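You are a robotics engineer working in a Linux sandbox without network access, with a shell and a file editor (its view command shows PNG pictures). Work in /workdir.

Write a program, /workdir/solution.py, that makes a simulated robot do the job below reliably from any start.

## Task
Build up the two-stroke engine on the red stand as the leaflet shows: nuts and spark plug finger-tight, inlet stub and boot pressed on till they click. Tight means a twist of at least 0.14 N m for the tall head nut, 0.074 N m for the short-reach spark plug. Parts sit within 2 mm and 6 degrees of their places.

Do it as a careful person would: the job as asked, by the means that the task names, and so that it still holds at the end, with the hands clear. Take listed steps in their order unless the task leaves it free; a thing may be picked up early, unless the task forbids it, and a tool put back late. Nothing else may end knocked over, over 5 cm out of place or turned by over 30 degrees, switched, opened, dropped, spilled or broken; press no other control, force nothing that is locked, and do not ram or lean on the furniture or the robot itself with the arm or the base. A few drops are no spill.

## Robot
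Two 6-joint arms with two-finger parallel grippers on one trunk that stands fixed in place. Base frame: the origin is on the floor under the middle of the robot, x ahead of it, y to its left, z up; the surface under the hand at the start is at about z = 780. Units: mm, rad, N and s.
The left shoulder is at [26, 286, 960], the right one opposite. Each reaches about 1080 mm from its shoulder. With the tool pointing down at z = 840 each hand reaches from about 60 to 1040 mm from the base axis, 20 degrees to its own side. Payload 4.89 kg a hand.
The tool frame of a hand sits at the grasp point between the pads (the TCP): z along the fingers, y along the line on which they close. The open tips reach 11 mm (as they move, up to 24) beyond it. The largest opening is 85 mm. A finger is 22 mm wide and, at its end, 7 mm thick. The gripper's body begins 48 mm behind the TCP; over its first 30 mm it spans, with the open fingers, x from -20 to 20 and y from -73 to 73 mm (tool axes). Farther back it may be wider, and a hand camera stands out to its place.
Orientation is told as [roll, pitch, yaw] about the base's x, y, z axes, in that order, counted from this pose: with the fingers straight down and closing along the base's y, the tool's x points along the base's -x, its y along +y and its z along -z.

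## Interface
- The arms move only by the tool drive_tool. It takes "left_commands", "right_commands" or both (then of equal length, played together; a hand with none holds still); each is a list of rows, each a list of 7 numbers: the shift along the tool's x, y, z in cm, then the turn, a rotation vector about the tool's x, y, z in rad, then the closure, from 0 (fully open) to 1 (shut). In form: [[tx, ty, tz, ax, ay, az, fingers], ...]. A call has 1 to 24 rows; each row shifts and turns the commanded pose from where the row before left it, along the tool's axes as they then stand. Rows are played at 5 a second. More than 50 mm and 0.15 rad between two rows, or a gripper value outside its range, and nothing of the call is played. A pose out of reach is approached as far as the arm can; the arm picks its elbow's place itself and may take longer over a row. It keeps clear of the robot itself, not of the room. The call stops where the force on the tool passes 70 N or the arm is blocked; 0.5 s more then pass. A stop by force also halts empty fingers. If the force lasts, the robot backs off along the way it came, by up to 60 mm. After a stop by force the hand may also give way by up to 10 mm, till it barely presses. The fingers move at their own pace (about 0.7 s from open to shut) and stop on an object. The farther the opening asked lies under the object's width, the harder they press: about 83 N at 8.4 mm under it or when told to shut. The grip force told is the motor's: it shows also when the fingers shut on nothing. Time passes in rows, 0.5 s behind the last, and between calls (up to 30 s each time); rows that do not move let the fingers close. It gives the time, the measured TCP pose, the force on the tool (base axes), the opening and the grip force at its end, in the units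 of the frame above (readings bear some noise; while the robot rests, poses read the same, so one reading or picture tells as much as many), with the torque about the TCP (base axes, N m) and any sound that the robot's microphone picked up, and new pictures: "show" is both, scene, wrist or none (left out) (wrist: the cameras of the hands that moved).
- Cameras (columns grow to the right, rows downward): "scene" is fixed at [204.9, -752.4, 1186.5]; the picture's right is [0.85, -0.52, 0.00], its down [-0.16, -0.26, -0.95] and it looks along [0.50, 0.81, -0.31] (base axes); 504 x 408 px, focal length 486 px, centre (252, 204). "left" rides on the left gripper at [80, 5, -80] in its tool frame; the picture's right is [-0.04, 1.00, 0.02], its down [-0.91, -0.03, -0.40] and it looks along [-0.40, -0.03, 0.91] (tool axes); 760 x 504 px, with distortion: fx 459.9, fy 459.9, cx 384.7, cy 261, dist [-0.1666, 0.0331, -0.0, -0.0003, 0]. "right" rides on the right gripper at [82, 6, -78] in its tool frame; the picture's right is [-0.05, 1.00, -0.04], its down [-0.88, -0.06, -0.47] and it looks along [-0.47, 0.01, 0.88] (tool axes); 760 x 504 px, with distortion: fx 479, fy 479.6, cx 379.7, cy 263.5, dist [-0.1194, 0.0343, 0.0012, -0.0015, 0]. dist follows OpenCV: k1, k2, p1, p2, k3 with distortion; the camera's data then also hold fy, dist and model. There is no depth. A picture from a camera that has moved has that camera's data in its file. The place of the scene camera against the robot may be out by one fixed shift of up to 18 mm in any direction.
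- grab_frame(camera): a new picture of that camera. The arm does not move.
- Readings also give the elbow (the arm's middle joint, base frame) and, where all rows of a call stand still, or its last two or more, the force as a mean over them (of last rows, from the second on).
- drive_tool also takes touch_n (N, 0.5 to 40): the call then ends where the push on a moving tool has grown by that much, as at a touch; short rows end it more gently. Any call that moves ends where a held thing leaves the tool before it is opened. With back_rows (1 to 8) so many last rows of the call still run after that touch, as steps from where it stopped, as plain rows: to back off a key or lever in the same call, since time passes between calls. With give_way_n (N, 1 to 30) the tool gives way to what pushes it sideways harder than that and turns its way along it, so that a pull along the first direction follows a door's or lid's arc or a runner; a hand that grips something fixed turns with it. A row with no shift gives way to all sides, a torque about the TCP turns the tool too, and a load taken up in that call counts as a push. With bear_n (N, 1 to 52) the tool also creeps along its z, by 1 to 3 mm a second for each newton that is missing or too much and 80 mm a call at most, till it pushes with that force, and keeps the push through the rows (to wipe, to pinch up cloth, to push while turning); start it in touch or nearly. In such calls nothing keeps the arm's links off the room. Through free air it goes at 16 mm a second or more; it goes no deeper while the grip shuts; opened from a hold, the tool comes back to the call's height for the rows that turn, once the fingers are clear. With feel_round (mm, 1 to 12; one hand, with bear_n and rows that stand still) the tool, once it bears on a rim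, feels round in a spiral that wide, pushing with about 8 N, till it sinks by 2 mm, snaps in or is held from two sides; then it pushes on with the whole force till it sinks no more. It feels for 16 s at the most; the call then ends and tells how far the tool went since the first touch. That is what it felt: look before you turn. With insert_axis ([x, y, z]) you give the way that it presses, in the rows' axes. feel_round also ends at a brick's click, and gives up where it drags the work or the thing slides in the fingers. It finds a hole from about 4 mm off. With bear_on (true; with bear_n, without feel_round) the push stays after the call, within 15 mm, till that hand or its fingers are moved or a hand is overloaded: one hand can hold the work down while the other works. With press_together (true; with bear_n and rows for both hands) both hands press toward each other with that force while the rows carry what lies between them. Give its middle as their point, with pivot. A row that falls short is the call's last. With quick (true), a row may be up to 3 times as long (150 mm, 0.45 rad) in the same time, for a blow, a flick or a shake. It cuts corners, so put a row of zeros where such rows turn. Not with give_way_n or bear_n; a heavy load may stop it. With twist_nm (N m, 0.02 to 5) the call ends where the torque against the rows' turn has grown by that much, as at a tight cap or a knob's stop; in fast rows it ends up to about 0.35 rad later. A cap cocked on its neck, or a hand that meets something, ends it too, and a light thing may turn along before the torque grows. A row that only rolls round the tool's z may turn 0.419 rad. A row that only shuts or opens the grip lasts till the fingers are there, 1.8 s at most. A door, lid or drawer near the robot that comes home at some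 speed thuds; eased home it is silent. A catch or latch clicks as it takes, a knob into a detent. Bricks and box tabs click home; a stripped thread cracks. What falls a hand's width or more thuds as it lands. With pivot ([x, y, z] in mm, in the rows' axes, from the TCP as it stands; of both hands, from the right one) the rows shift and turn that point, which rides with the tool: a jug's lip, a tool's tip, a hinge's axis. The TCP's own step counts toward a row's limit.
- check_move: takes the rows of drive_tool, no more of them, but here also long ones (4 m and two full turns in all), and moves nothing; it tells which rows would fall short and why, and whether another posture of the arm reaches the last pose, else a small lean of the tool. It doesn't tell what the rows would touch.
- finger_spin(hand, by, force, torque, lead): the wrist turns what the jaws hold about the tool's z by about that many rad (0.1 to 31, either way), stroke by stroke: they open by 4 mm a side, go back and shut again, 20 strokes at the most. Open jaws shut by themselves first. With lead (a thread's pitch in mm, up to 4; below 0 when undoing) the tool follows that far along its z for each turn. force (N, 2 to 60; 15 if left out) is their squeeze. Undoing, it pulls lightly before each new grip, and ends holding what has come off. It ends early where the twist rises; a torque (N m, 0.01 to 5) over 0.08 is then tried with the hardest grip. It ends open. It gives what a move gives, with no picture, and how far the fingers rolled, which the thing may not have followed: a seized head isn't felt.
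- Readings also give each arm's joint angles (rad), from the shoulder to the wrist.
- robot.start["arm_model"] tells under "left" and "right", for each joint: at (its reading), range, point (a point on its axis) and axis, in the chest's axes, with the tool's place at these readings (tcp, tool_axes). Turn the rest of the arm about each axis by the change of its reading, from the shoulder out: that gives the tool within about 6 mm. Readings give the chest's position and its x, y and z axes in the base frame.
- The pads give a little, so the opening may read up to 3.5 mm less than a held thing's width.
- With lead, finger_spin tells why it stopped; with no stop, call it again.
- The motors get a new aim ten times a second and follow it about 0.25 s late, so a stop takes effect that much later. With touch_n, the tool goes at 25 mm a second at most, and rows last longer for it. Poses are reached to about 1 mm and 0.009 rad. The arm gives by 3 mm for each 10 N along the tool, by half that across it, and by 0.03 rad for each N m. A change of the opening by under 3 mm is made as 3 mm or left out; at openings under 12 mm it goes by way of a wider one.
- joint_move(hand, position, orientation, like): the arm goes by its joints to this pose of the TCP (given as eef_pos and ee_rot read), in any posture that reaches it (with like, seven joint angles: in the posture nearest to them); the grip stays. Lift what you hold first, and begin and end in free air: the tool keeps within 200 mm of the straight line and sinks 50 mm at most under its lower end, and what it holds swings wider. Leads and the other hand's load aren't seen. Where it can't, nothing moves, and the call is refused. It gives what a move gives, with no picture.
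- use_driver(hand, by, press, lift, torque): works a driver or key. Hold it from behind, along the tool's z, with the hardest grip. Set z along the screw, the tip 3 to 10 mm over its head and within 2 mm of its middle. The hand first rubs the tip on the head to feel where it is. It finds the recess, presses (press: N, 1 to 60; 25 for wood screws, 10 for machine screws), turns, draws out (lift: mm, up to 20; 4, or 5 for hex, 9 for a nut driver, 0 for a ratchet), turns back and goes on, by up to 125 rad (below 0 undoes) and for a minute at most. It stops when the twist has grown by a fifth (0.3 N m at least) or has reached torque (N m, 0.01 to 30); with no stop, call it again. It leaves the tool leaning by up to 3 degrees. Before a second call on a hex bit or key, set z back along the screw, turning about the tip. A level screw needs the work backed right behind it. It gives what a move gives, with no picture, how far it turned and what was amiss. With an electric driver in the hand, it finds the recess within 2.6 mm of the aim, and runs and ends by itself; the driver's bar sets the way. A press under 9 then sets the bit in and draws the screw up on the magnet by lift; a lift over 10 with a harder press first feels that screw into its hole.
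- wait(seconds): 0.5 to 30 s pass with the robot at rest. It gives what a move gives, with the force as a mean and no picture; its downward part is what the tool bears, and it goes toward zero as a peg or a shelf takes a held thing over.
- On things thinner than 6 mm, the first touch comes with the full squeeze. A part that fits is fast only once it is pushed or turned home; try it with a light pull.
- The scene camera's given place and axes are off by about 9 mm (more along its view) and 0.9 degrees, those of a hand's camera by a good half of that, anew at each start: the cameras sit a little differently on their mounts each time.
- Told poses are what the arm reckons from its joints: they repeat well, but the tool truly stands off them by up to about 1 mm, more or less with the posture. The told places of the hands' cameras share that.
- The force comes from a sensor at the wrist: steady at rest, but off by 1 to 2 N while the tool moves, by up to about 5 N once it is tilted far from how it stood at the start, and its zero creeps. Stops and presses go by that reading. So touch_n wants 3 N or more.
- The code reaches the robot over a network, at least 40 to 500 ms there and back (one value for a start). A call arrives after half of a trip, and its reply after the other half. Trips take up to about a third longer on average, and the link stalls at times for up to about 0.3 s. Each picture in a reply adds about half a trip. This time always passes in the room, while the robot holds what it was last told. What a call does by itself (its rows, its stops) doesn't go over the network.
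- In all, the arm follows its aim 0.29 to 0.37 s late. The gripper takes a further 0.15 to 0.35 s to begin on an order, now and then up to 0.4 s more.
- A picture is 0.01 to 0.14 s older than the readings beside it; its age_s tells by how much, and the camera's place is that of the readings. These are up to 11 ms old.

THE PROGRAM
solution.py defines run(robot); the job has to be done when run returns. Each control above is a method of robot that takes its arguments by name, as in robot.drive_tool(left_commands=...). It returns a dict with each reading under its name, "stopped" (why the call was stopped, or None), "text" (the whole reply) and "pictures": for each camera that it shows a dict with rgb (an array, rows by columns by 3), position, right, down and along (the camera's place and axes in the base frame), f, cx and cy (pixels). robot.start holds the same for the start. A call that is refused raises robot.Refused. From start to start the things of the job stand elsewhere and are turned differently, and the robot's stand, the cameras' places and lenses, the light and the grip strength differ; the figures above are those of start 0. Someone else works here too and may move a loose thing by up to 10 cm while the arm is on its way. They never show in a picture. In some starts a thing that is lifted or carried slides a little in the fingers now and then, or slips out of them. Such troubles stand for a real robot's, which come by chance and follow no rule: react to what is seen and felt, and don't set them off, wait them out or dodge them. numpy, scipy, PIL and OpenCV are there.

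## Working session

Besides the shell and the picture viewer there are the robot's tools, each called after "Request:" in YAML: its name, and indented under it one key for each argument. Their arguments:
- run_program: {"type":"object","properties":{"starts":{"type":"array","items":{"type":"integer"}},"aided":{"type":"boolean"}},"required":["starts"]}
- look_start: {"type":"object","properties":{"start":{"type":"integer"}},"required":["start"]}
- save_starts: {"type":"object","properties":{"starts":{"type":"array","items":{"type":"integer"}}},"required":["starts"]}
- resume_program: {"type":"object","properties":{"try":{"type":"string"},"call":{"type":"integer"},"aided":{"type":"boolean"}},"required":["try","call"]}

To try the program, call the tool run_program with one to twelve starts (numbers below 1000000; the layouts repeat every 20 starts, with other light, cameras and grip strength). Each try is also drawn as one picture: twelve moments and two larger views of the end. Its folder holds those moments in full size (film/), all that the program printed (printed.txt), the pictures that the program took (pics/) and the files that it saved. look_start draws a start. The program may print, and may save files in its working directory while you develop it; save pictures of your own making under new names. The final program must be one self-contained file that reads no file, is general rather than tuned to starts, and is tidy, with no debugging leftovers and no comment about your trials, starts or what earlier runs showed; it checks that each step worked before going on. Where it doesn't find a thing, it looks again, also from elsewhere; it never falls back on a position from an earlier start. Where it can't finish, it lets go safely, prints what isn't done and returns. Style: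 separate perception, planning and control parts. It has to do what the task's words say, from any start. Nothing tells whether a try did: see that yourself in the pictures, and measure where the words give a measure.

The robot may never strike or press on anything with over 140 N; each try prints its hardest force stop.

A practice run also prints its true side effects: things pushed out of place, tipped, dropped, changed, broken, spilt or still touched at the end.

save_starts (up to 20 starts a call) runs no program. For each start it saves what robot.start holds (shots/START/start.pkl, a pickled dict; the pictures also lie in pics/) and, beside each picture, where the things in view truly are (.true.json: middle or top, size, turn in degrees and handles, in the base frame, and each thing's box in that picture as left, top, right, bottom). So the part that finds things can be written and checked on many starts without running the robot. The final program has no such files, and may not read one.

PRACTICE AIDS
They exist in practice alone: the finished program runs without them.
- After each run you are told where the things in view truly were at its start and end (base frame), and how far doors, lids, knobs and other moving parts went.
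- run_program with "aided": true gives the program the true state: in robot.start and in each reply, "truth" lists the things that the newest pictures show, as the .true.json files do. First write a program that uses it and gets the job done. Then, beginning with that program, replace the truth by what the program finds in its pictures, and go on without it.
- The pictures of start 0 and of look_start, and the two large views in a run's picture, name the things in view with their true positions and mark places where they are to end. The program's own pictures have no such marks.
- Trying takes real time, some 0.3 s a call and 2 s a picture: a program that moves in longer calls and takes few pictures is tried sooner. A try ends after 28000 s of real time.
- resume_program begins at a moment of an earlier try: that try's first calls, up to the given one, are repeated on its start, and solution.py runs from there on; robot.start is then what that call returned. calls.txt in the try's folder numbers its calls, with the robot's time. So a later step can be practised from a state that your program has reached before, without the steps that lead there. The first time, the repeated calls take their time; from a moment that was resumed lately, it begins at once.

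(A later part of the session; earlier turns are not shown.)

```bash
cd /workdir && ls && cat mk.sh && cat dev/x3.py && wc -l solution.py src/*.py
```

```text
__pycache__
dev
mk.sh
mont.py
pics
runs
shots
solution.py
src
start0
tab.py
tab2.py
v
#!/bin/bash
# mk.sh            -> the final program;  mk.sh dev/x.py ... -> library + helpers + experiment
cd /workdir
if [ $# = 0 ]; then cat src/*.py > solution.py; else cat src/*.py dev/dbg.py "$@" > solution.py; fi
python3 -m py_compile solution.py

# experiment: forced drops; the nuts are put on but not run down
STOP_AT=99
PDROP=(.5,.4,.4,.4,.25,.12,.25,.15,.2,.2,.2,.2,.35,.35,.35,.35,.5,.5)
def true(n): print('    TRUE',[(t['name'][:4],t['centre'],t['foot_top_z']) for t in STATE.get('truth') or [] if t['name'].startswith(n)])
DROP={}
_drv=Arm.drive
def drive(a,rows,**k):
    f=STATE['f']; st=STATE.get('step')
    if f.load and not k and len(rows)>8 and DROP.get(st) and max(norm(np.array(rows)[:,:3]))>1.2:
        n=int(DROP.pop(st)*len(rows)); rows=[list(r) for r in rows[:n+3]]
        for r in rows[n:]: r[6]=max(0,1-(f.load.grasp.width+5)/85)
        _drv(a,rows); _drv(a,a.still(4)); print('  FORCED DROP',f.load.thing.kind.name,a.pose.p.round(),'engine',f.bench.engine.inverse()(a.pose.p).round()); a.emptied=True
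        return 'the held thing left the tool'
    return _drv(a,rows,**k)
Arm.drive=drive
_co=carry_out
TN={REED:'reed',STUB:'rubb',DOWEL:'holl',BASE_GASKET:'gree',BARREL:'finn',HEAD_GASKET:'copp',HEAD:'cyli',WASHER:'head w',NUT:'tall',PLUG:'shor',BOOT:'spar'}
def carry_out(f,st):
    try: _co(f,st)
    except Unfinished as e:
        if 'dev stop' in str(e) or st.kind in (BARREL,HEAD,PLUG): true(TN[st.kind]); raise
        print('  GIVEN UP',e); true(TN[st.kind]); f.free_hand(); f.astray=None
_haunts=Scout.haunts; Scout.haunts=lambda s,k:_haunts(s,k)[:5]
_screw=Fitter.screw_home; Fitter.screw_home=lambda f,st,h:None if st.kind is NUT else _screw(f,st,h)
_insp=Scout.inspect
def inspect(f,st,e):
    o=_insp(f,st,e)
    return replace(o,p=at_height(o.p,0)) if o is not None and st.kind is NUT else o
Scout.inspect=inspect
_main=_run
def _run(robot):
    rng=np.random.default_rng(int(sum(robot.start["left_eef_pos"])*10))
    for k,p in enumerate(PDROP):
        if rng.random()<p: DROP[k]=rng.uniform(.15,.9)
    return _main(robot)
  2541 solution.py
   114 src/a_geometry.py
   154 src/b_camera.py
   310 src/c_shapes.py
   108 src/d_fit.py
   236 src/e_search.py
   182 src/e_world.py
    69 src/f_plan.py
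    80 src/f_room.py
   336 src/f_steps.py
   147 src/g_arm.py
   200 src/h_looks.py
   389 src/i_hands.py
    84 src/j_job.py
  4950 total
```

```bash
cd /workdir && ./mk.sh dev/x2.py dev/x3.py && wc -l solution.py && ps aux | grep python | head; free -m
```

```text
2541 solution.py
agent     6889  0.0  0.0   4320  2644 ?        S    15:15   0:00 grep python
               total        used        free      shared  buff/cache   available
Mem:            3984         389        3563          13         284        3595
Swap:              0           0           0
```

Request:
run_program:
  starts: [240,243,244,245,247,248,250,251,254,255,257,258]
  aided: true

```text
start 240: the program ran to its end; ended at 2412 s after 1182 calls; force stops 0; side effects: none; picture: runs/039_start240/film.png
truly, at the start (base frame, mm): reed valve block middle [718.0, -296.0, 807.0], turned 49.0 degrees; green base gasket middle [505.0, 196.0, 805.0], turned -84.0 degrees; finned cylinder barrel middle [694.0, 203.0, 827.0], turned 115.0 degrees; copper head gasket middle [492.0, 323.0, 805.0], turned -73.0 degrees; cylinder head middle [610.0, 332.0, 812.0], turned -160.0 degrees; hollow dowel middle [523.0, -208.0, 795.0], turned -127.0 degrees; head washer middle [541.0, -138.0, 798.0], turned 108.0 degrees; hollow dowel middle [731.0, -113.0, 795.0], turned -176.0 degrees; head washer middle [544.0, -180.0, 798.0], turned 67.0 degrees; head washer middle [547.0, -222.0, 798.0], turned 98.0 degrees; head washer middle [550.0, -262.0, 798.0], turned 91.0 degrees; rubber inlet stub middle [614.0, -338.0, 795.0], turned 27.0 degrees; tall head nut middle [665.0, -314.0, 795.0], turned -85.0 degrees; tall head nut middle [610.0, -118.0, 795.0], turned -89.0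 degrees; tall head nut middle [757.0, -247.0, 795.0], turned 127.0 degrees; tall head nut middle [666.0, -170.0, 795.0], turned 164.0 degrees
truly, at the end (base frame, mm): reed valve block middle [647.0, -35.0, 851.0], turned 99.0 degrees; green base gasket middle [625.0, 123.0, 792.0], turned 133.0 degrees; finned cylinder barrel middle [631.0, 33.0, 892.0], turned -82.0 degrees; copper head gasket middle [554.0, 341.0, 799.0], turned -40.0 degrees; cylinder head middle [636.0, 34.0, 941.0], turned 98.0 degrees; head washer middle [548.0, -140.0, 795.0], turned 77.0 degrees; rubber inlet stub middle [647.0, -35.0, 874.0], turned 138.0 degrees; tall head nut middle [607.0, 56.0, 964.0], turned 175.0 degrees; tall head nut middle [614.0, 4.0, 964.0], turned -127.0 degrees; tall head nut middle [659.0, 64.0, 964.0], turned -171.0 degrees; tall head nut middle [667.0, 11.0, 964.0], turned -171.0 degrees; short-reach spark plug middle [636.0, 34.0, 959.0], turned 7.0 degrees; spark plug boot middle [636.0, 34.0, 984.0], turned -74.0 degrees
                                                                                                                                                                                                                                                                                                                                                                                                                                                                                                                                                                                                                                                                                                                                                                                                                                                                                                                                                                                                                                                                                                                                                                                                                                                                                                                                                                                            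                                                                                                                                                                                                                                                                                                                                                                                                                                                                                                                                                                                                                                                                                                                                                                                                                                                                                                                                                                                                                                                                                                                                                         
END real 3107 step 17 the washer is not found

start 243: the program ran to its end; ended at 2286 s after 1025 calls; force stops 0; side effects: none; picture: runs/039_start243/film.png
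truly, at the start (base frame, mm): reed valve block middle [725.0, -140.0, 791.0], turned 132.0 degrees; green base gasket middle [596.0, 234.0, 795.0], turned -93.0 degrees; finned cylinder barrel middle [775.0, 234.0, 818.0], turned -143.0 degrees; copper head gasket middle [604.0, 350.0, 795.0], turned -89.0 degrees; cylinder head middle [736.0, 358.0, 802.0], turned -81.0 degrees; hollow dowel middle [763.0, -300.0, 787.0], turned 176.0 degrees; head washer middle [547.0, -185.0, 790.0], turned -74.0 degrees; hollow dowel middle [575.0, -180.0, 787.0], turned -83.0 degrees; head washer middle [548.0, -227.0, 790.0], turned 96.0 degrees; head washer middle [548.0, -268.0, 790.0], turned 87.0 degrees; head washer middle [548.0, -309.0, 790.0], turned 113.0 degrees; rubber inlet stub middle [722.0, -291.0, 796.0], turned 72.0 degrees; tall head nut middle [685.0, -362.0, 787.0], turned 113.0 degrees; tall head nut middle [504.0, -353.0, 778.0], turned 174.0 degrees; tall head nut middle [670.0, -260.0, 787.0], turned 77.0 degrees; tall head nut middle [502.0, -207.0, 778.0], turned -148.0 degrees
truly, at the end (base frame, mm): reed valve block middle [681.0, -54.0, 843.0], turned -92.0 degrees; finned cylinder barrel middle [677.0, 15.0, 885.0], turned -92.0 degrees; cylinder head middle [683.0, 15.0, 934.0], turned 89.0 degrees; head washer middle [654.0, -341.0, 782.0], turned -88.0 degrees; rubber inlet stub middle [681.0, -54.0, 867.0], turned 144.0 degrees; tall head nut middle [731.0, -196.0, 790.0], turned -3.0 degrees; tall head nut middle [709.0, -12.0, 956.0], turned -92.0 degrees; tall head nut middle [658.0, 42.0, 956.0], turned -122.0 degrees; tall head nut middle [656.0, -10.0, 956.0], turned 178.0 degrees; spark plug boot middle [683.0, 15.0, 978.0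], turned -137.0 degrees
                                                                                                                                                                                                                                                                                                                                                                                                                                                                                                                                                                                                                                                                                                                                                                                                                                                                                                                                                                                                                                                                                                                                                                                                                                                                                                                                                                                                                                                                                                                                                                                                                                                                                                                                                                                                                                                                                                                                                                                                                                                                                                                                                                                                                                                                                                                                                                                                                                                                       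                                                                                 
END real 3470 step 17 the nut is not found

start 244: the program ran to its end; ended at 1975 s after 963 calls; force stops 0; side effects: none; picture: runs/039_start244/film.png
truly, at the start (base frame, mm): reed valve block middle [701.0, -363.0, 810.0], turned 145.0 degrees; green base gasket middle [654.0, 208.0, 804.0], turned -100.0 degrees; finned cylinder barrel middle [767.0, 167.0, 830.0], turned 107.0 degrees; copper head gasket middle [674.0, 336.0, 803.0], turned -90.0 degrees; cylinder head middle [817.0, 312.0, 811.0], turned -100.0 degrees; hollow dowel middle [773.0, -337.0, 797.0], turned -58.0 degrees; head washer middle [581.0, -205.0, 800.0], turned -93.0 degrees; hollow dowel middle [784.0, -209.0, 797.0], turned -154.0 degrees; head washer middle [575.0, -250.0, 800.0], turned -76.0 degrees; head washer middle [568.0, -295.0, 800.0], turned -110.0 degrees; head washer middle [563.0, -341.0, 800.0], turned 98.0 degrees; rubber inlet stub middle [695.0, -300.0, 806.0], turned -88.0 degrees; tall head nut middle [648.0, -252.0, 797.0], turned 17.0 degrees; tall head nut middle [648.0, -310.0, 797.0], turned -3.0 degrees; tall head nut middle [562.0, -391.0, 797.0], turned -45.0 degrees; tall head nut middle [736.0, -417.0, 797.0], turned 126.0 degrees
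truly, at the end (base frame, mm): reed valve block middle [701.0, -106.0, 858.0], turned -96.0 degrees; finned cylinder barrel middle [702.0, -30.0, 905.0], turned -96.0 degrees; cylinder head middle [709.0, -30.0, 960.0], turned 84.0 degrees; head washer middle [683.0, 2.0, 967.0], turned -121.0 degrees; head washer middle [735.0, -62.0, 967.0], turned -59.0 degrees; head washer middle [677.0, -56.0, 967.0], turned 14.0 degrees; rubber inlet stub middle [701.0, -106.0, 884.0], turned -27.0 degrees; tall head nut middle [683.0, 2.0, 983.0], turned 175.0 degrees; tall head nut middle [735.0, -62.0, 983.0], turned -38.0 degrees; tall head nut middle [677.0, -56.0, 983.0], turned 113.0 degrees; short-reach spark plug middle [709.0, -30.0, 980.0], turned 142.0 degrees; spark plug boot middle [709.0, -30.0, 1008.0], turned -118.0 degrees
                                                                                                                                                                                                                                                                                                                                                                                                                                                                                                                                                                                                                                                                                                                                                                                                                                                                                                                                                                                                                                                                                                                                                                                                                                                                                                                                                                                                                                                                                                                                                                                                                 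                                                                                                                                                                                                                                                                                                                                                                                                                                                                                                                                                                                                                                                                                                                                                                                                                                                                                                                                    
END real 3570 step 17 the washer is not found

start 245: the program ran to its end; ended at 2328 s after 1150 calls; force stops 0; side effects: none; picture: runs/039_start245/film.png
truly, at the start (base frame, mm): reed valve block middle [601.0, -326.0, 814.0], turned 4.0 degrees; green base gasket middle [606.0, 187.0, 812.0], turned -101.0 degrees; finned cylinder barrel middle [790.0, 98.0, 833.0], turned -31.0 degrees; copper head gasket middle [631.0, 315.0, 811.0], turned 68.0 degrees; cylinder head middle [755.0, 293.0, 818.0], turned 22.0 degrees; hollow dowel middle [642.0, -355.0, 801.0], turned -168.0 degrees; head washer middle [529.0, -201.0, 804.0], turned 87.0 degrees; hollow dowel middle [606.0, -383.0, 801.0], turned 178.0 degrees; head washer middle [516.0, -240.0, 804.0], turned -112.0 degrees; head washer middle [504.0, -279.0, 804.0], turned 66.0 degrees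; head washer middle [491.0, -319.0, 804.0], turned 88.0 degrees; rubber inlet stub middle [643.0, -248.0, 810.0], turned -64.0 degrees; tall head nut middle [485.0, -150.0, 793.0], turned -117.0 degrees; tall head nut middle [708.0, -415.0, 793.0], turned -25.0 degrees; tall head nut middle [716.0, -365.0, 796.0], turned -81.0 degrees; tall head nut middle [482.0, -362.0, 801.0], turned 95.0 degrees
truly, at the end (base frame, mm): reed valve block middle [658.0, -122.0, 857.0], turned 77.0 degrees; finned cylinder barrel middle [667.0, -53.0, 899.0], turned -102.0 degrees; cylinder head middle [673.0, -54.0, 948.0], turned -103.0 degrees; head washer middle [642.0, -74.0, 954.0], turned -108.0 degrees; head washer middle [693.0, -86.0, 954.0], turned 69.0 degrees; rubber inlet stub middle [658.0, -122.0, 880.0], turned 2.0 degrees; tall head nut middle [693.0, -86.0, 969.0], turned -161.0 degrees; tall head nut middle [642.0, -74.0, 969.0], turned 108.0 degrees; tall head nut middle [653.0, -23.0, 969.0], turned 85.0 degrees; short-reach spark plug middle [673.0, -54.0, 966.0], turned -64.0 degrees; spark plug boot middle [673.0, -54.0, 991.0], turned 173.0 degrees
                                                                                                                                                                                                                                                                                                                                                                                                                                                                                                                                                                                                                                                                                                                                                                                                                                                                                                                                                                                                                                                                                                                                                                                                                                                           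                                                                                                                                                                                                                                                                                                                                                                                                                                                                                                                                                                                                                                                                                                                                                                                                                                                                                                                                                                                                                                                                                                                                                                                                                                                                                                                 
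END real 3707 step 17

start 247: the program ran to its end; ended at 2563 s after 1255 calls; force stops 0; side effects: none; picture: runs/039_start247/film.png
truly, at the start (base frame, mm): reed valve block middle [600.0, -295.0, 804.0], turned -78.0 degrees; green base gasket middle [579.0, 264.0, 806.0], turned -93.0 degrees; finned cylinder barrel middle [766.0, 282.0, 831.0], turned 125.0 degrees; copper head gasket middle [585.0, 384.0, 806.0], turned -81.0 degrees; cylinder head middle [713.0, 393.0, 814.0], turned 59.0 degrees; hollow dowel middle [634.0, -216.0, 800.0], turned -31.0 degrees; head washer middle [546.0, -74.0, 803.0], turned -101.0 degrees; hollow dowel middle [568.0, -120.0, 800.0], turned 0.0 degrees; head washer middle [541.0, -116.0, 803.0], turned -79.0 degrees; head washer middle [535.0, -158.0, 803.0], turned -112.0 degrees; head washer middle [529.0, -201.0, 803.0], turned -93.0 degrees; rubber inlet stub middle [668.0, -203.0, 809.0], turned -165.0 degrees; tall head nut middle [671.0, -152.0, 800.0], turned -65.0 degrees; tall head nut middle [585.0, -89.0, 800.0], turned -37.0 degrees; tall head nut middle [509.0, -197.0, 800.0], turned -34.0 degrees; tall head nut middle [730.0, -269.0, 800.0], turned 90.0 degrees
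truly, at the end (base frame, mm): reed valve block middle [669.0, 9.0, 858.0], turned 87.0 degrees; finned cylinder barrel middle [667.0, 82.0, 901.0], turned -93.0 degrees; cylinder head middle [673.0, 81.0, 953.0], turned -93.0 degrees; rubber inlet stub middle [669.0, 9.0, 882.0], turned -147.0 degrees; tall head nut middle [644.0, 56.0, 975.0], turned 57.0 degrees; tall head nut middle [698.0, 52.0, 975.0], turned -142.0 degrees; tall head nut middle [647.0, 110.0, 975.0], turned -108.0 degrees; short-reach spark plug middle [673.0, 81.0, 972.0], turned -111.0 degrees; spark plug boot middle [673.0, 81.0, 998.0], turned -134.0 degrees
                                                                                                                                                                                                                                                                                                                                                                                                                                                                                                                                                                                                                                                                                                                                                                                                                                                                                                                                                                                                                                                                                                                                                                                                                                                                                                                                                                                                                                                                                                                                                                                                                                                                                                                                                                                                                       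                                                                                                                                                                                                                                                                                                                                                                                                                                                                                                                                                                                                                                                                                                                                                     
END real 3977 step 17

start 248: the program ran to its end; ended at 997 s after 419 calls; force stops 0; side effects: none; picture: runs/039_start248/film.png
truly, at the start (base frame, mm): reed valve block middle [618.0, -159.0, 803.0], turned -12.0 degrees; green base gasket middle [448.0, 185.0, 797.0], turned -79.0 degrees; finned cylinder barrel middle [639.0, 250.0, 824.0], turned 106.0 degrees; copper head gasket middle [424.0, 314.0, 797.0], turned -88.0 degrees; cylinder head middle [552.0, 342.0, 805.0], turned 170.0 degrees; hollow dowel middle [534.0, -162.0, 789.0], turned 67.0 degrees; head washer middle [495.0, -204.0, 792.0], turned -69.0 degrees; hollow dowel middle [571.0, -209.0, 789.0], turned -52.0 degrees; head washer middle [506.0, -250.0, 792.0], turned 112.0 degrees; head washer middle [517.0, -295.0, 792.0], turned 97.0 degrees; head washer middle [529.0, -342.0, 792.0], turned -52.0 degrees; rubber inlet stub middle [759.0, -328.0, 799.0], turned -152.0 degrees; tall head nut middle [565.0, -376.0, 789.0], turned 29.0 degrees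; tall head nut middle [692.0, -348.0, 789.0], turned 4.0 degrees; tall head nut middle [601.0, -268.0, 789.0], turned -166.0 degrees; tall head nut middle [748.0, -252.0, 789.0], turned -57.0 degrees
truly, at the end (base frame, mm): reed valve block middle [617.0, -69.0, 852.0], turned -79.0 degrees; green base gasket middle [603.0, 9.0, 871.0], turned -79.0 degrees; finned cylinder barrel middle [857.0, 310.0, 814.0], turned 107.0 degrees; copper head gasket middle [424.0, 314.0, 797.0], turned -88.0 degrees; cylinder head middle [551.0, 342.0, 805.0], turned 170.0 degrees; hollow dowel middle [568.0, 33.0, 872.0], turned 35.0 degrees; head washer middle [495.0, -204.0, 792.0], turned -69.0 degrees; hollow dowel middle [638.0, -15.0, 872.0], turned 69.0 degrees; head washer middle [506.0, -250.0, 792.0], turned 112.0 degrees; head washer middle [517.0, -295.0, 792.0], turned 97.0 degrees; head washer middle [529.0, -342.0, 792.0], turned -52.0 degrees; rubber inlet stub middle [923.0, -50.0, 789.0], turned 178.0 degrees; tall head nut middle [568.0, -378.0, 789.0], turned -37.0 degrees; tall head nut middle [693.0, -352.0, 789.0], turned -69.0 degrees; tall head nut middle [601.0, -272.0, 789.0], turned -90.0 degrees; tall head nut middle [752.0, -251.0, 789.0], turned 11.0 degrees
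                                                                                                                                                                                                                                                                                                                                                                                                                                                                                                                                                                                                                                                                                                                                                                                                                                                                                                                                                                                                                                                                                                                                                                                                                                                                                                                                                                                                                                                                                                                                                                                                                                                                                                                                                                                                                                                                                                                                                                                                                                                                                                                                                                                                                                                                                                                                                                                                                                                                                                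                                                      
END real 1503 step 5 the barrel is not found

start 250: the program ran to its end; ended at 1741 s after 845 calls; force stops 0; side effects: none; picture: runs/039_start250/film.png
truly, at the start (base frame, mm): reed valve block middle [640.0, -91.0, 801.0], turned -110.0 degrees; green base gasket middle [565.0, 307.0, 801.0], turned -101.0 degrees; finned cylinder barrel middle [740.0, 236.0, 828.0], turned 22.0 degrees; copper head gasket middle [591.0, 422.0, 801.0], turned -105.0 degrees; cylinder head middle [714.0, 397.0, 809.0], turned -101.0 degrees; hollow dowel middle [606.0, -180.0, 794.0], turned -77.0 degrees; head washer middle [465.0, -112.0, 797.0], turned -100.0 degrees; hollow dowel middle [466.0, -302.0, 794.0], turned -93.0 degrees; head washer middle [459.0, -158.0, 797.0], turned -95.0 degrees; head washer middle [452.0, -204.0, 797.0], turned 72.0 degrees; head washer middle [445.0, -250.0, 797.0], turned 91.0 degrees; rubber inlet stub middle [534.0, -237.0, 804.0], turned 154.0 degrees; tall head nut middle [517.0, -90.0, 794.0], turned 116.0 degrees; tall head nut middle [616.0, -214.0, 794.0], turned 0.0 degrees; tall head nut middle [543.0, -179.0, 794.0], turned 45.0 degrees; tall head nut middle [586.0, -216.0, 794.0], turned 13.0 degrees
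truly, at the end (base frame, mm): reed valve block middle [651.0, -24.0, 857.0], turned 73.0 degrees; finned cylinder barrel middle [667.0, 52.0, 904.0], turned -107.0 degrees; cylinder head middle [674.0, 51.0, 959.0], turned 73.0 degrees; rubber inlet stub middle [651.0, -24.0, 883.0], turned -154.0 degrees; tall head nut middle [654.0, 87.0, 984.0], turned 102.0 degrees; tall head nut middle [693.0, 13.0, 984.0], turned 179.0 degrees; tall head nut middle [711.0, 70.0, 984.0], turned -179.0 degrees; tall head nut middle [637.0, 31.0, 984.0], turned -176.0 degrees; short-reach spark plug middle [674.0, 51.0, 980.0], turned -116.0 degrees; spark plug boot middle [674.0, 51.0, 1008.0], turned -176.0 degrees
                                                                                                                                                                                                                                                                                                                                                                                                                                                                                                                                                                                                                                                                                                                                                                                                                                                                                                                                                                                                                                                                                                                                                                                                                                                                                                                                                                                                                                                                                                                                                                                                                                                                                                                                                 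                                                                                                                                                                                                                                                                                                                                                                                                                                                                                                                                                                                                                                                                                                                                                                                                                           
END real 3001 step 17

start 251: the program ran to its end; ended at 2719 s after 1293 calls; force stops 0; side effects: te copper on the floor; picture: runs/039_start251/film.png
truly, at the start (base frame, mm): reed valve block middle [692.0, -168.0, 803.0], turned 10.0 degrees; green base gasket middle [498.0, 129.0, 808.0], turned -81.0 degrees; finned cylinder barrel middle [639.0, 152.0, 831.0], turned -81.0 degrees; copper head gasket middle [477.0, 258.0, 808.0], turned 113.0 degrees; cylinder head middle [614.0, 269.0, 815.0], turned -37.0 degrees; hollow dowel middle [792.0, -423.0, 791.0], turned -108.0 degrees; head washer middle [529.0, -258.0, 802.0], turned 107.0 degrees; hollow dowel middle [652.0, -293.0, 799.0], turned 19.0 degrees; head washer middle [534.0, -300.0, 802.0], turned -82.0 degrees; head washer middle [540.0, -342.0, 802.0], turned -104.0 degrees; head washer middle [546.0, -383.0, 802.0], turned 91.0 degrees; rubber inlet stub middle [755.0, -330.0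, 808.0], turned -128.0 degrees; tall head nut middle [661.0, -268.0, 799.0], turned -116.0 degrees; tall head nut middle [537.0, -368.0, 799.0], turned -88.0 degrees; tall head nut middle [605.0, -434.0, 799.0], turned -35.0 degrees; tall head nut middle [582.0, -400.0, 799.0], turned 168.0 degrees
truly, at the end (base frame, mm): reed valve block middle [652.0, -114.0, 856.0], turned -68.0 degrees; finned cylinder barrel middle [620.0, -50.0, 899.0], turned -67.0 degrees; copper head gasket middle [269.0, 104.0, 4.0], turned -51.0 degrees; cylinder head middle [625.0, -48.0, 948.0], turned -67.0 degrees; head washer middle [660.0, -62.0, 955.0], turned 106.0 degrees; head washer middle [590.0, -34.0, 955.0], turned -85.0 degrees; head washer middle [639.0, -13.0, 955.0], turned 112.0 degrees; head washer middle [611.0, -83.0, 955.0], turned 151.0 degrees; rubber inlet stub middle [652.0, -114.0, 880.0], turned 146.0 degrees; tall head nut middle [640.0, -13.0, 971.0], turned -68.0 degrees; tall head nut middle [660.0, -63.0, 971.0], turned -128.0 degrees; tall head nut middle [610.0, -83.0, 971.0], turned -128.0 degrees; tall head nut middle [590.0, -33.0, 971.0], turned 169.0 degrees; short-reach spark plug middle [625.0, -48.0, 967.0], turned 134.0 degrees; spark plug boot middle [625.0, -48.0, 992.0], turned -6.0 degrees
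                                                                                                                                                                                                                                                                                                                                                                                                                                                                                                                                                                                                                                                                                                                                                                                                                                                                                                                                                                                                                                                                                                                                                                                                                                                                                                                                                                                                                                                                                                                                                                                                                                                                                                                                                                                                                                                                                                                                                                                                                                                                                                                                                                                                                                                                                                                                                                                                                                                                                                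                                                
END real 3697 step 17 the head gasket is not found

start 254: the program ran to its end; ended at 1925 s after 814 calls; force stops 0; side effects: vacuum carb was pushed out of place; wrapper was pushed out of place; picture: runs/039_start254/film.png
truly, at the start (base frame, mm): reed valve block middle [372.0, -312.0, 816.0], turned -143.0 degrees; green base gasket middle [293.0, 205.0, 813.0], turned -87.0 degrees; finned cylinder barrel middle [492.0, 253.0, 835.0], turned 75.0 degrees; copper head gasket middle [288.0, 334.0, 813.0], turned 88.0 degrees; cylinder head middle [435.0, 348.0, 820.0], turned -155.0 degrees; hollow dowel middle [422.0, -203.0, 803.0], turned -83.0 degrees; hollow dowel middle [389.0, -187.0, 803.0], turned 0.0 degrees; rubber inlet stub middle [445.0, -158.0, 812.0], turned -72.0 degrees; tall head nut middle [345.0, -370.0, 803.0], turned -99.0 degrees; tall head nut middle [442.0, -221.0, 803.0], turned 41.0 degrees; tall head nut middle [454.0, -358.0, 803.0], turned 14.0 degrees; tall head nut middle [436.0, -275.0, 803.0], turned -98.0 degrees; short-reach spark plug middle [422.0, -370.0, 806.0], turned -31.0 degrees; spark plug boot middle [523.0, -344.0, 807.0], turned 99.0 degrees; stand-mounted crankcase middle [451.0, 0.0, 879.0], turned -100.0 degrees; long paper towel middle [676.0, -391.0, 790.0], its own corners [[580.0, -319.0, 788.0], [570.0, -418.0, 788.0], [771.0, -421.0, 791.0], [698.0, -328.0, 791.0]], 100% lying open
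truly, at the end (base frame, mm): reed valve block middle [441.0, -57.0, 860.0], turned -100.0 degrees; finned cylinder barrel middle [447.0, 14.0, 903.0], turned -100.0 degrees; copper head gasket middle [453.0, 13.0, 941.0], turned 80.0 degrees; cylinder head middle [483.0, 140.0, 807.0], turned -162.0 degrees; head washer middle [309.0, -183.0, 806.0], turned 99.0 degrees; hollow dowel middle [373.0, -97.0, 793.0], turned 58.0 degrees; head washer middle [309.0, -224.0, 806.0], turned -105.0 degrees; head washer middle [311.0, -267.0, 806.0], turned -102.0 degrees; head washer middle [312.0, -308.0, 806.0], turned -80.0 degrees; rubber inlet stub middle [441.0, -57.0, 884.0], turned 10.0 degrees; tall head nut middle [346.0, -389.0, 798.0], turned -66.0 degrees; tall head nut middle [441.0, -218.0, 803.0], turned 124.0 degrees; tall head nut middle [453.0, -355.0, 803.0], turned 97.0 degrees; tall head nut middle [440.0, -276.0, 803.0], turned -13.0 degrees; short-reach spark plug middle [422.0, -370.0, 806.0], turned -31.0 degrees; spark plug boot middle [523.0, -344.0, 807.0], turned 23.0 degrees
                                                                                                                                                                                                                                                                                                                                                                                                                                                                                                                                                                                                                                                                                                                                                                                                                                                                                                                                                                                                                                                                                                                                                                                                                                                                                                                               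                                                                                                                                                                                                                                                                                                                                                                                                                                                                                                                                                                                                                                                                                                                                                                                                                                                                                                                                                                                                                                                                                                                                                                                                                         
END real 2605 step 7 the head is not found

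start 255: the program ran to its end; ended at 974 s after 413 calls; force stops 0; side effects: none; picture: runs/039_start255/film.png
truly, at the start (base frame, mm): reed valve block middle [613.0, -94.0, 815.0], turned 64.0 degrees; green base gasket middle [509.0, 263.0, 809.0], turned -86.0 degrees; finned cylinder barrel middle [702.0, 235.0, 834.0], turned 78.0 degrees; copper head gasket middle [499.0, 391.0, 809.0], turned -69.0 degrees; cylinder head middle [629.0, 394.0, 816.0], turned 129.0 degrees; hollow dowel middle [617.0, -213.0, 802.0], turned 124.0 degrees; head washer middle [506.0, -126.0, 805.0], turned -104.0 degrees; hollow dowel middle [660.0, -250.0, 802.0], turned -65.0 degrees; head washer middle [512.0, -168.0, 805.0], turned -68.0 degrees; head washer middle [518.0, -212.0, 805.0], turned -94.0 degrees; head washer middle [523.0, -254.0, 805.0], turned -76.0 degrees; rubber inlet stub middle [648.0, -189.0, 811.0], turned -147.0 degrees; tall head nut middle [585.0, -210.0, 802.0], turned 49.0 degrees; tall head nut middle [508.0, -298.0, 802.0], turned 105.0 degrees; tall head nut middle [566.0, -300.0, 802.0], turned 58.0 degrees; tall head nut middle [690.0, -240.0, 802.0], turned 91.0 degrees
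truly, at the end (base frame, mm): reed valve block middle [661.0, 6.0, 860.0], turned 96.0 degrees; finned cylinder barrel middle [647.0, 78.0, 904.0], turned -85.0 degrees; copper head gasket middle [653.0, 78.0, 944.0], turned -85.0 degrees; cylinder head middle [647.0, 86.0, 976.0], turned 95.0 degrees; head washer middle [506.0, -126.0, 805.0], turned -104.0 degrees; head washer middle [512.0, -168.0, 805.0], turned -67.0 degrees; head washer middle [518.0, -212.0, 805.0], turned -94.0 degrees; head washer middle [523.0, -254.0, 805.0], turned -76.0 degrees; rubber inlet stub middle [661.0, 6.0, 885.0], turned -86.0 degrees; tall head nut middle [583.0, -207.0, 802.0], turned 129.0 degrees; tall head nut middle [504.0, -298.0, 802.0], turned -175.0 degrees; tall head nut middle [564.0, -297.0, 802.0], turned 138.0 degrees; tall head nut middle [687.0, -239.0, 802.0], turned 171.0 degrees; short-reach spark plug middle [623.0, -302.0, 805.0], turned -73.0 degrees; spark plug boot middle [735.0, -364.0, 797.0], turned -74.0 degrees
                                                                                                                                                                                                                                                                                                                                                                                                                                                                                                                                                                                                                                                                                                                                                                                                                                                                                                                                                                                                                                                                                                                                                                                                                                                                                                                                                                                                    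                                                                                                                                                                                                                                                                                                                                                                                                                                                                                                                                                                                                                                                                                                                                                                                                                                                                                                                                                                                                                                                                                                                                                    
END real 1565 step 7 the head is not found

start 257: the program ran to its end; ended at 2082 s after 983 calls; force stops 0; side effects: te nut3 on the floor; picture: runs/039_start257/film.png
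truly, at the start (base frame, mm): reed valve block middle [741.0, -315.0, 804.0], turned 79.0 degrees; green base gasket middle [670.0, 124.0, 797.0], turned -100.0 degrees; finned cylinder barrel middle [793.0, 103.0, 822.0], turned -133.0 degrees; copper head gasket middle [692.0, 237.0, 797.0], turned -129.0 degrees; cylinder head middle [814.0, 216.0, 805.0], turned -100.0 degrees; hollow dowel middle [705.0, -485.0, 789.0], turned -14.0 degrees; head washer middle [565.0, -269.0, 792.0], turned 60.0 degrees; hollow dowel middle [526.0, -445.0, 789.0], turned -49.0 degrees; head washer middle [556.0, -313.0, 792.0], turned -82.0 degrees; head washer middle [548.0, -357.0, 792.0], turned 69.0 degrees; head washer middle [539.0, -402.0, 792.0], turned 67.0 degrees; rubber inlet stub middle [595.0, -452.0, 798.0], turned 161.0 degrees; tall head nut middle [667.0, -398.0, 789.0], turned 31.0 degrees; tall head nut middle [634.0, -470.0, 789.0], turned 147.0 degrees; tall head nut middle [519.0, -384.0, 789.0], turned -69.0 degrees; tall head nut middle [678.0, -430.0, 789.0], turned 44.0 degrees
truly, at the end (base frame, mm): reed valve block middle [787.0, -165.0, 864.0], turned 106.0 degrees; finned cylinder barrel middle [757.0, -97.0, 895.0], turned -74.0 degrees; cylinder head middle [763.0, -95.0, 948.0], turned 107.0 degrees; head washer middle [727.0, -76.0, 955.0], turned -49.0 degrees; rubber inlet stub middle [783.0, -167.0, 901.0], turned -72.0 degrees; tall head nut middle [798.0, -115.0, 973.0], turned -121.0 degrees; tall head nut middle [727.0, -76.0, 973.0], turned 163.0 degrees; tall head nut middle [605.0, 437.0, -1.0], turned -50.0 degrees; tall head nut middle [743.0, -131.0, 973.0], turned -113.0 degrees; short-reach spark plug middle [763.0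, -95.0, 968.0], turned -178.0 degrees; spark plug boot middle [763.0, -95.0, 995.0], turned 65.0 degrees
                                                                                                                                                                                                                                                                                                                                                                                                                                                                                                                                                                                                                                                                                                                                                                                                                                                                                                                                                                                                                                                                                                                                                                                                                                                                                                                                                                                                                                                                                                                                                                                                                                                                                                                                                                                                                                                                                                                                                                                                                                                                                                                                                                                                                                                                                                                                                                                      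                                                                                                                                                                  
END real 3243 step 17 the nut is not found

start 258: the program ran to its end; ended at 1601 s after 805 calls; force stops 0; side effects: none; picture: runs/039_start258/film.png
truly, at the start (base frame, mm): reed valve block middle [686.0, -269.0, 802.0], turned -4.0 degrees; green base gasket middle [525.0, 261.0, 797.0], turned -82.0 degrees; finned cylinder barrel middle [715.0, 255.0, 822.0], turned 135.0 degrees; copper head gasket middle [504.0, 375.0, 797.0], turned 100.0 degrees; cylinder head middle [633.0, 394.0, 805.0], turned -82.0 degrees; hollow dowel middle [739.0, -261.0, 788.0], turned -165.0 degrees; head washer middle [547.0, -127.0, 791.0], turned -82.0 degrees; hollow dowel middle [621.0, -112.0, 788.0], turned -169.0 degrees; head washer middle [557.0, -171.0, 791.0], turned 85.0 degrees; head washer middle [568.0, -214.0, 791.0], turned 98.0 degrees; head washer middle [578.0, -257.0, 791.0], turned -89.0 degrees; rubber inlet stub middle [663.0, -173.0, 798.0], turned -107.0 degrees; tall head nut middle [603.0, -143.0, 788.0], turned -162.0 degrees; tall head nut middle [521.0, -117.0, 788.0], turned -16.0 degrees; tall head nut middle [622.0, -277.0, 788.0], turned -153.0 degrees; tall head nut middle [574.0, -288.0, 788.0], turned 75.0 degrees
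truly, at the end (base frame, mm): reed valve block middle [653.0, 16.0, 848.0], turned 95.0 degrees; finned cylinder barrel middle [639.0, 89.0, 893.0], turned -85.0 degrees; cylinder head middle [645.0, 89.0, 946.0], turned 95.0 degrees; rubber inlet stub middle [653.0, 16.0, 873.0], turned -38.0 degrees; tall head nut middle [671.0, 121.0, 968.0], turned -116.0 degrees; tall head nut middle [615.0, 116.0, 968.0], turned -170.0 degrees; tall head nut middle [676.0, 65.0, 968.0], turned -128.0 degrees; tall head nut middle [620.0, 59.0, 968.0], turned -55.0 degrees; short-reach spark plug middle [645.0, 89.0, 965.0], turned -131.0 degrees; spark plug boot middle [645.0, 89.0, 992.0], turned 163.0 degrees
                                                                                                                                                                                                                                                                                                                                                                                                                                                                                                                                                                                                                                                                                                                                                                                                                                                                                                                                                                                                                                                                                                                                                                                                                                                                                                                                                                                                                                                                                                                                                                                                                                                                                                                                                    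                                                                                                                                                                                                                                                                                                                                                                                                                                                                                                                                                                                                                                                                                                                                                                                                                        
END real 2839 step 17
```

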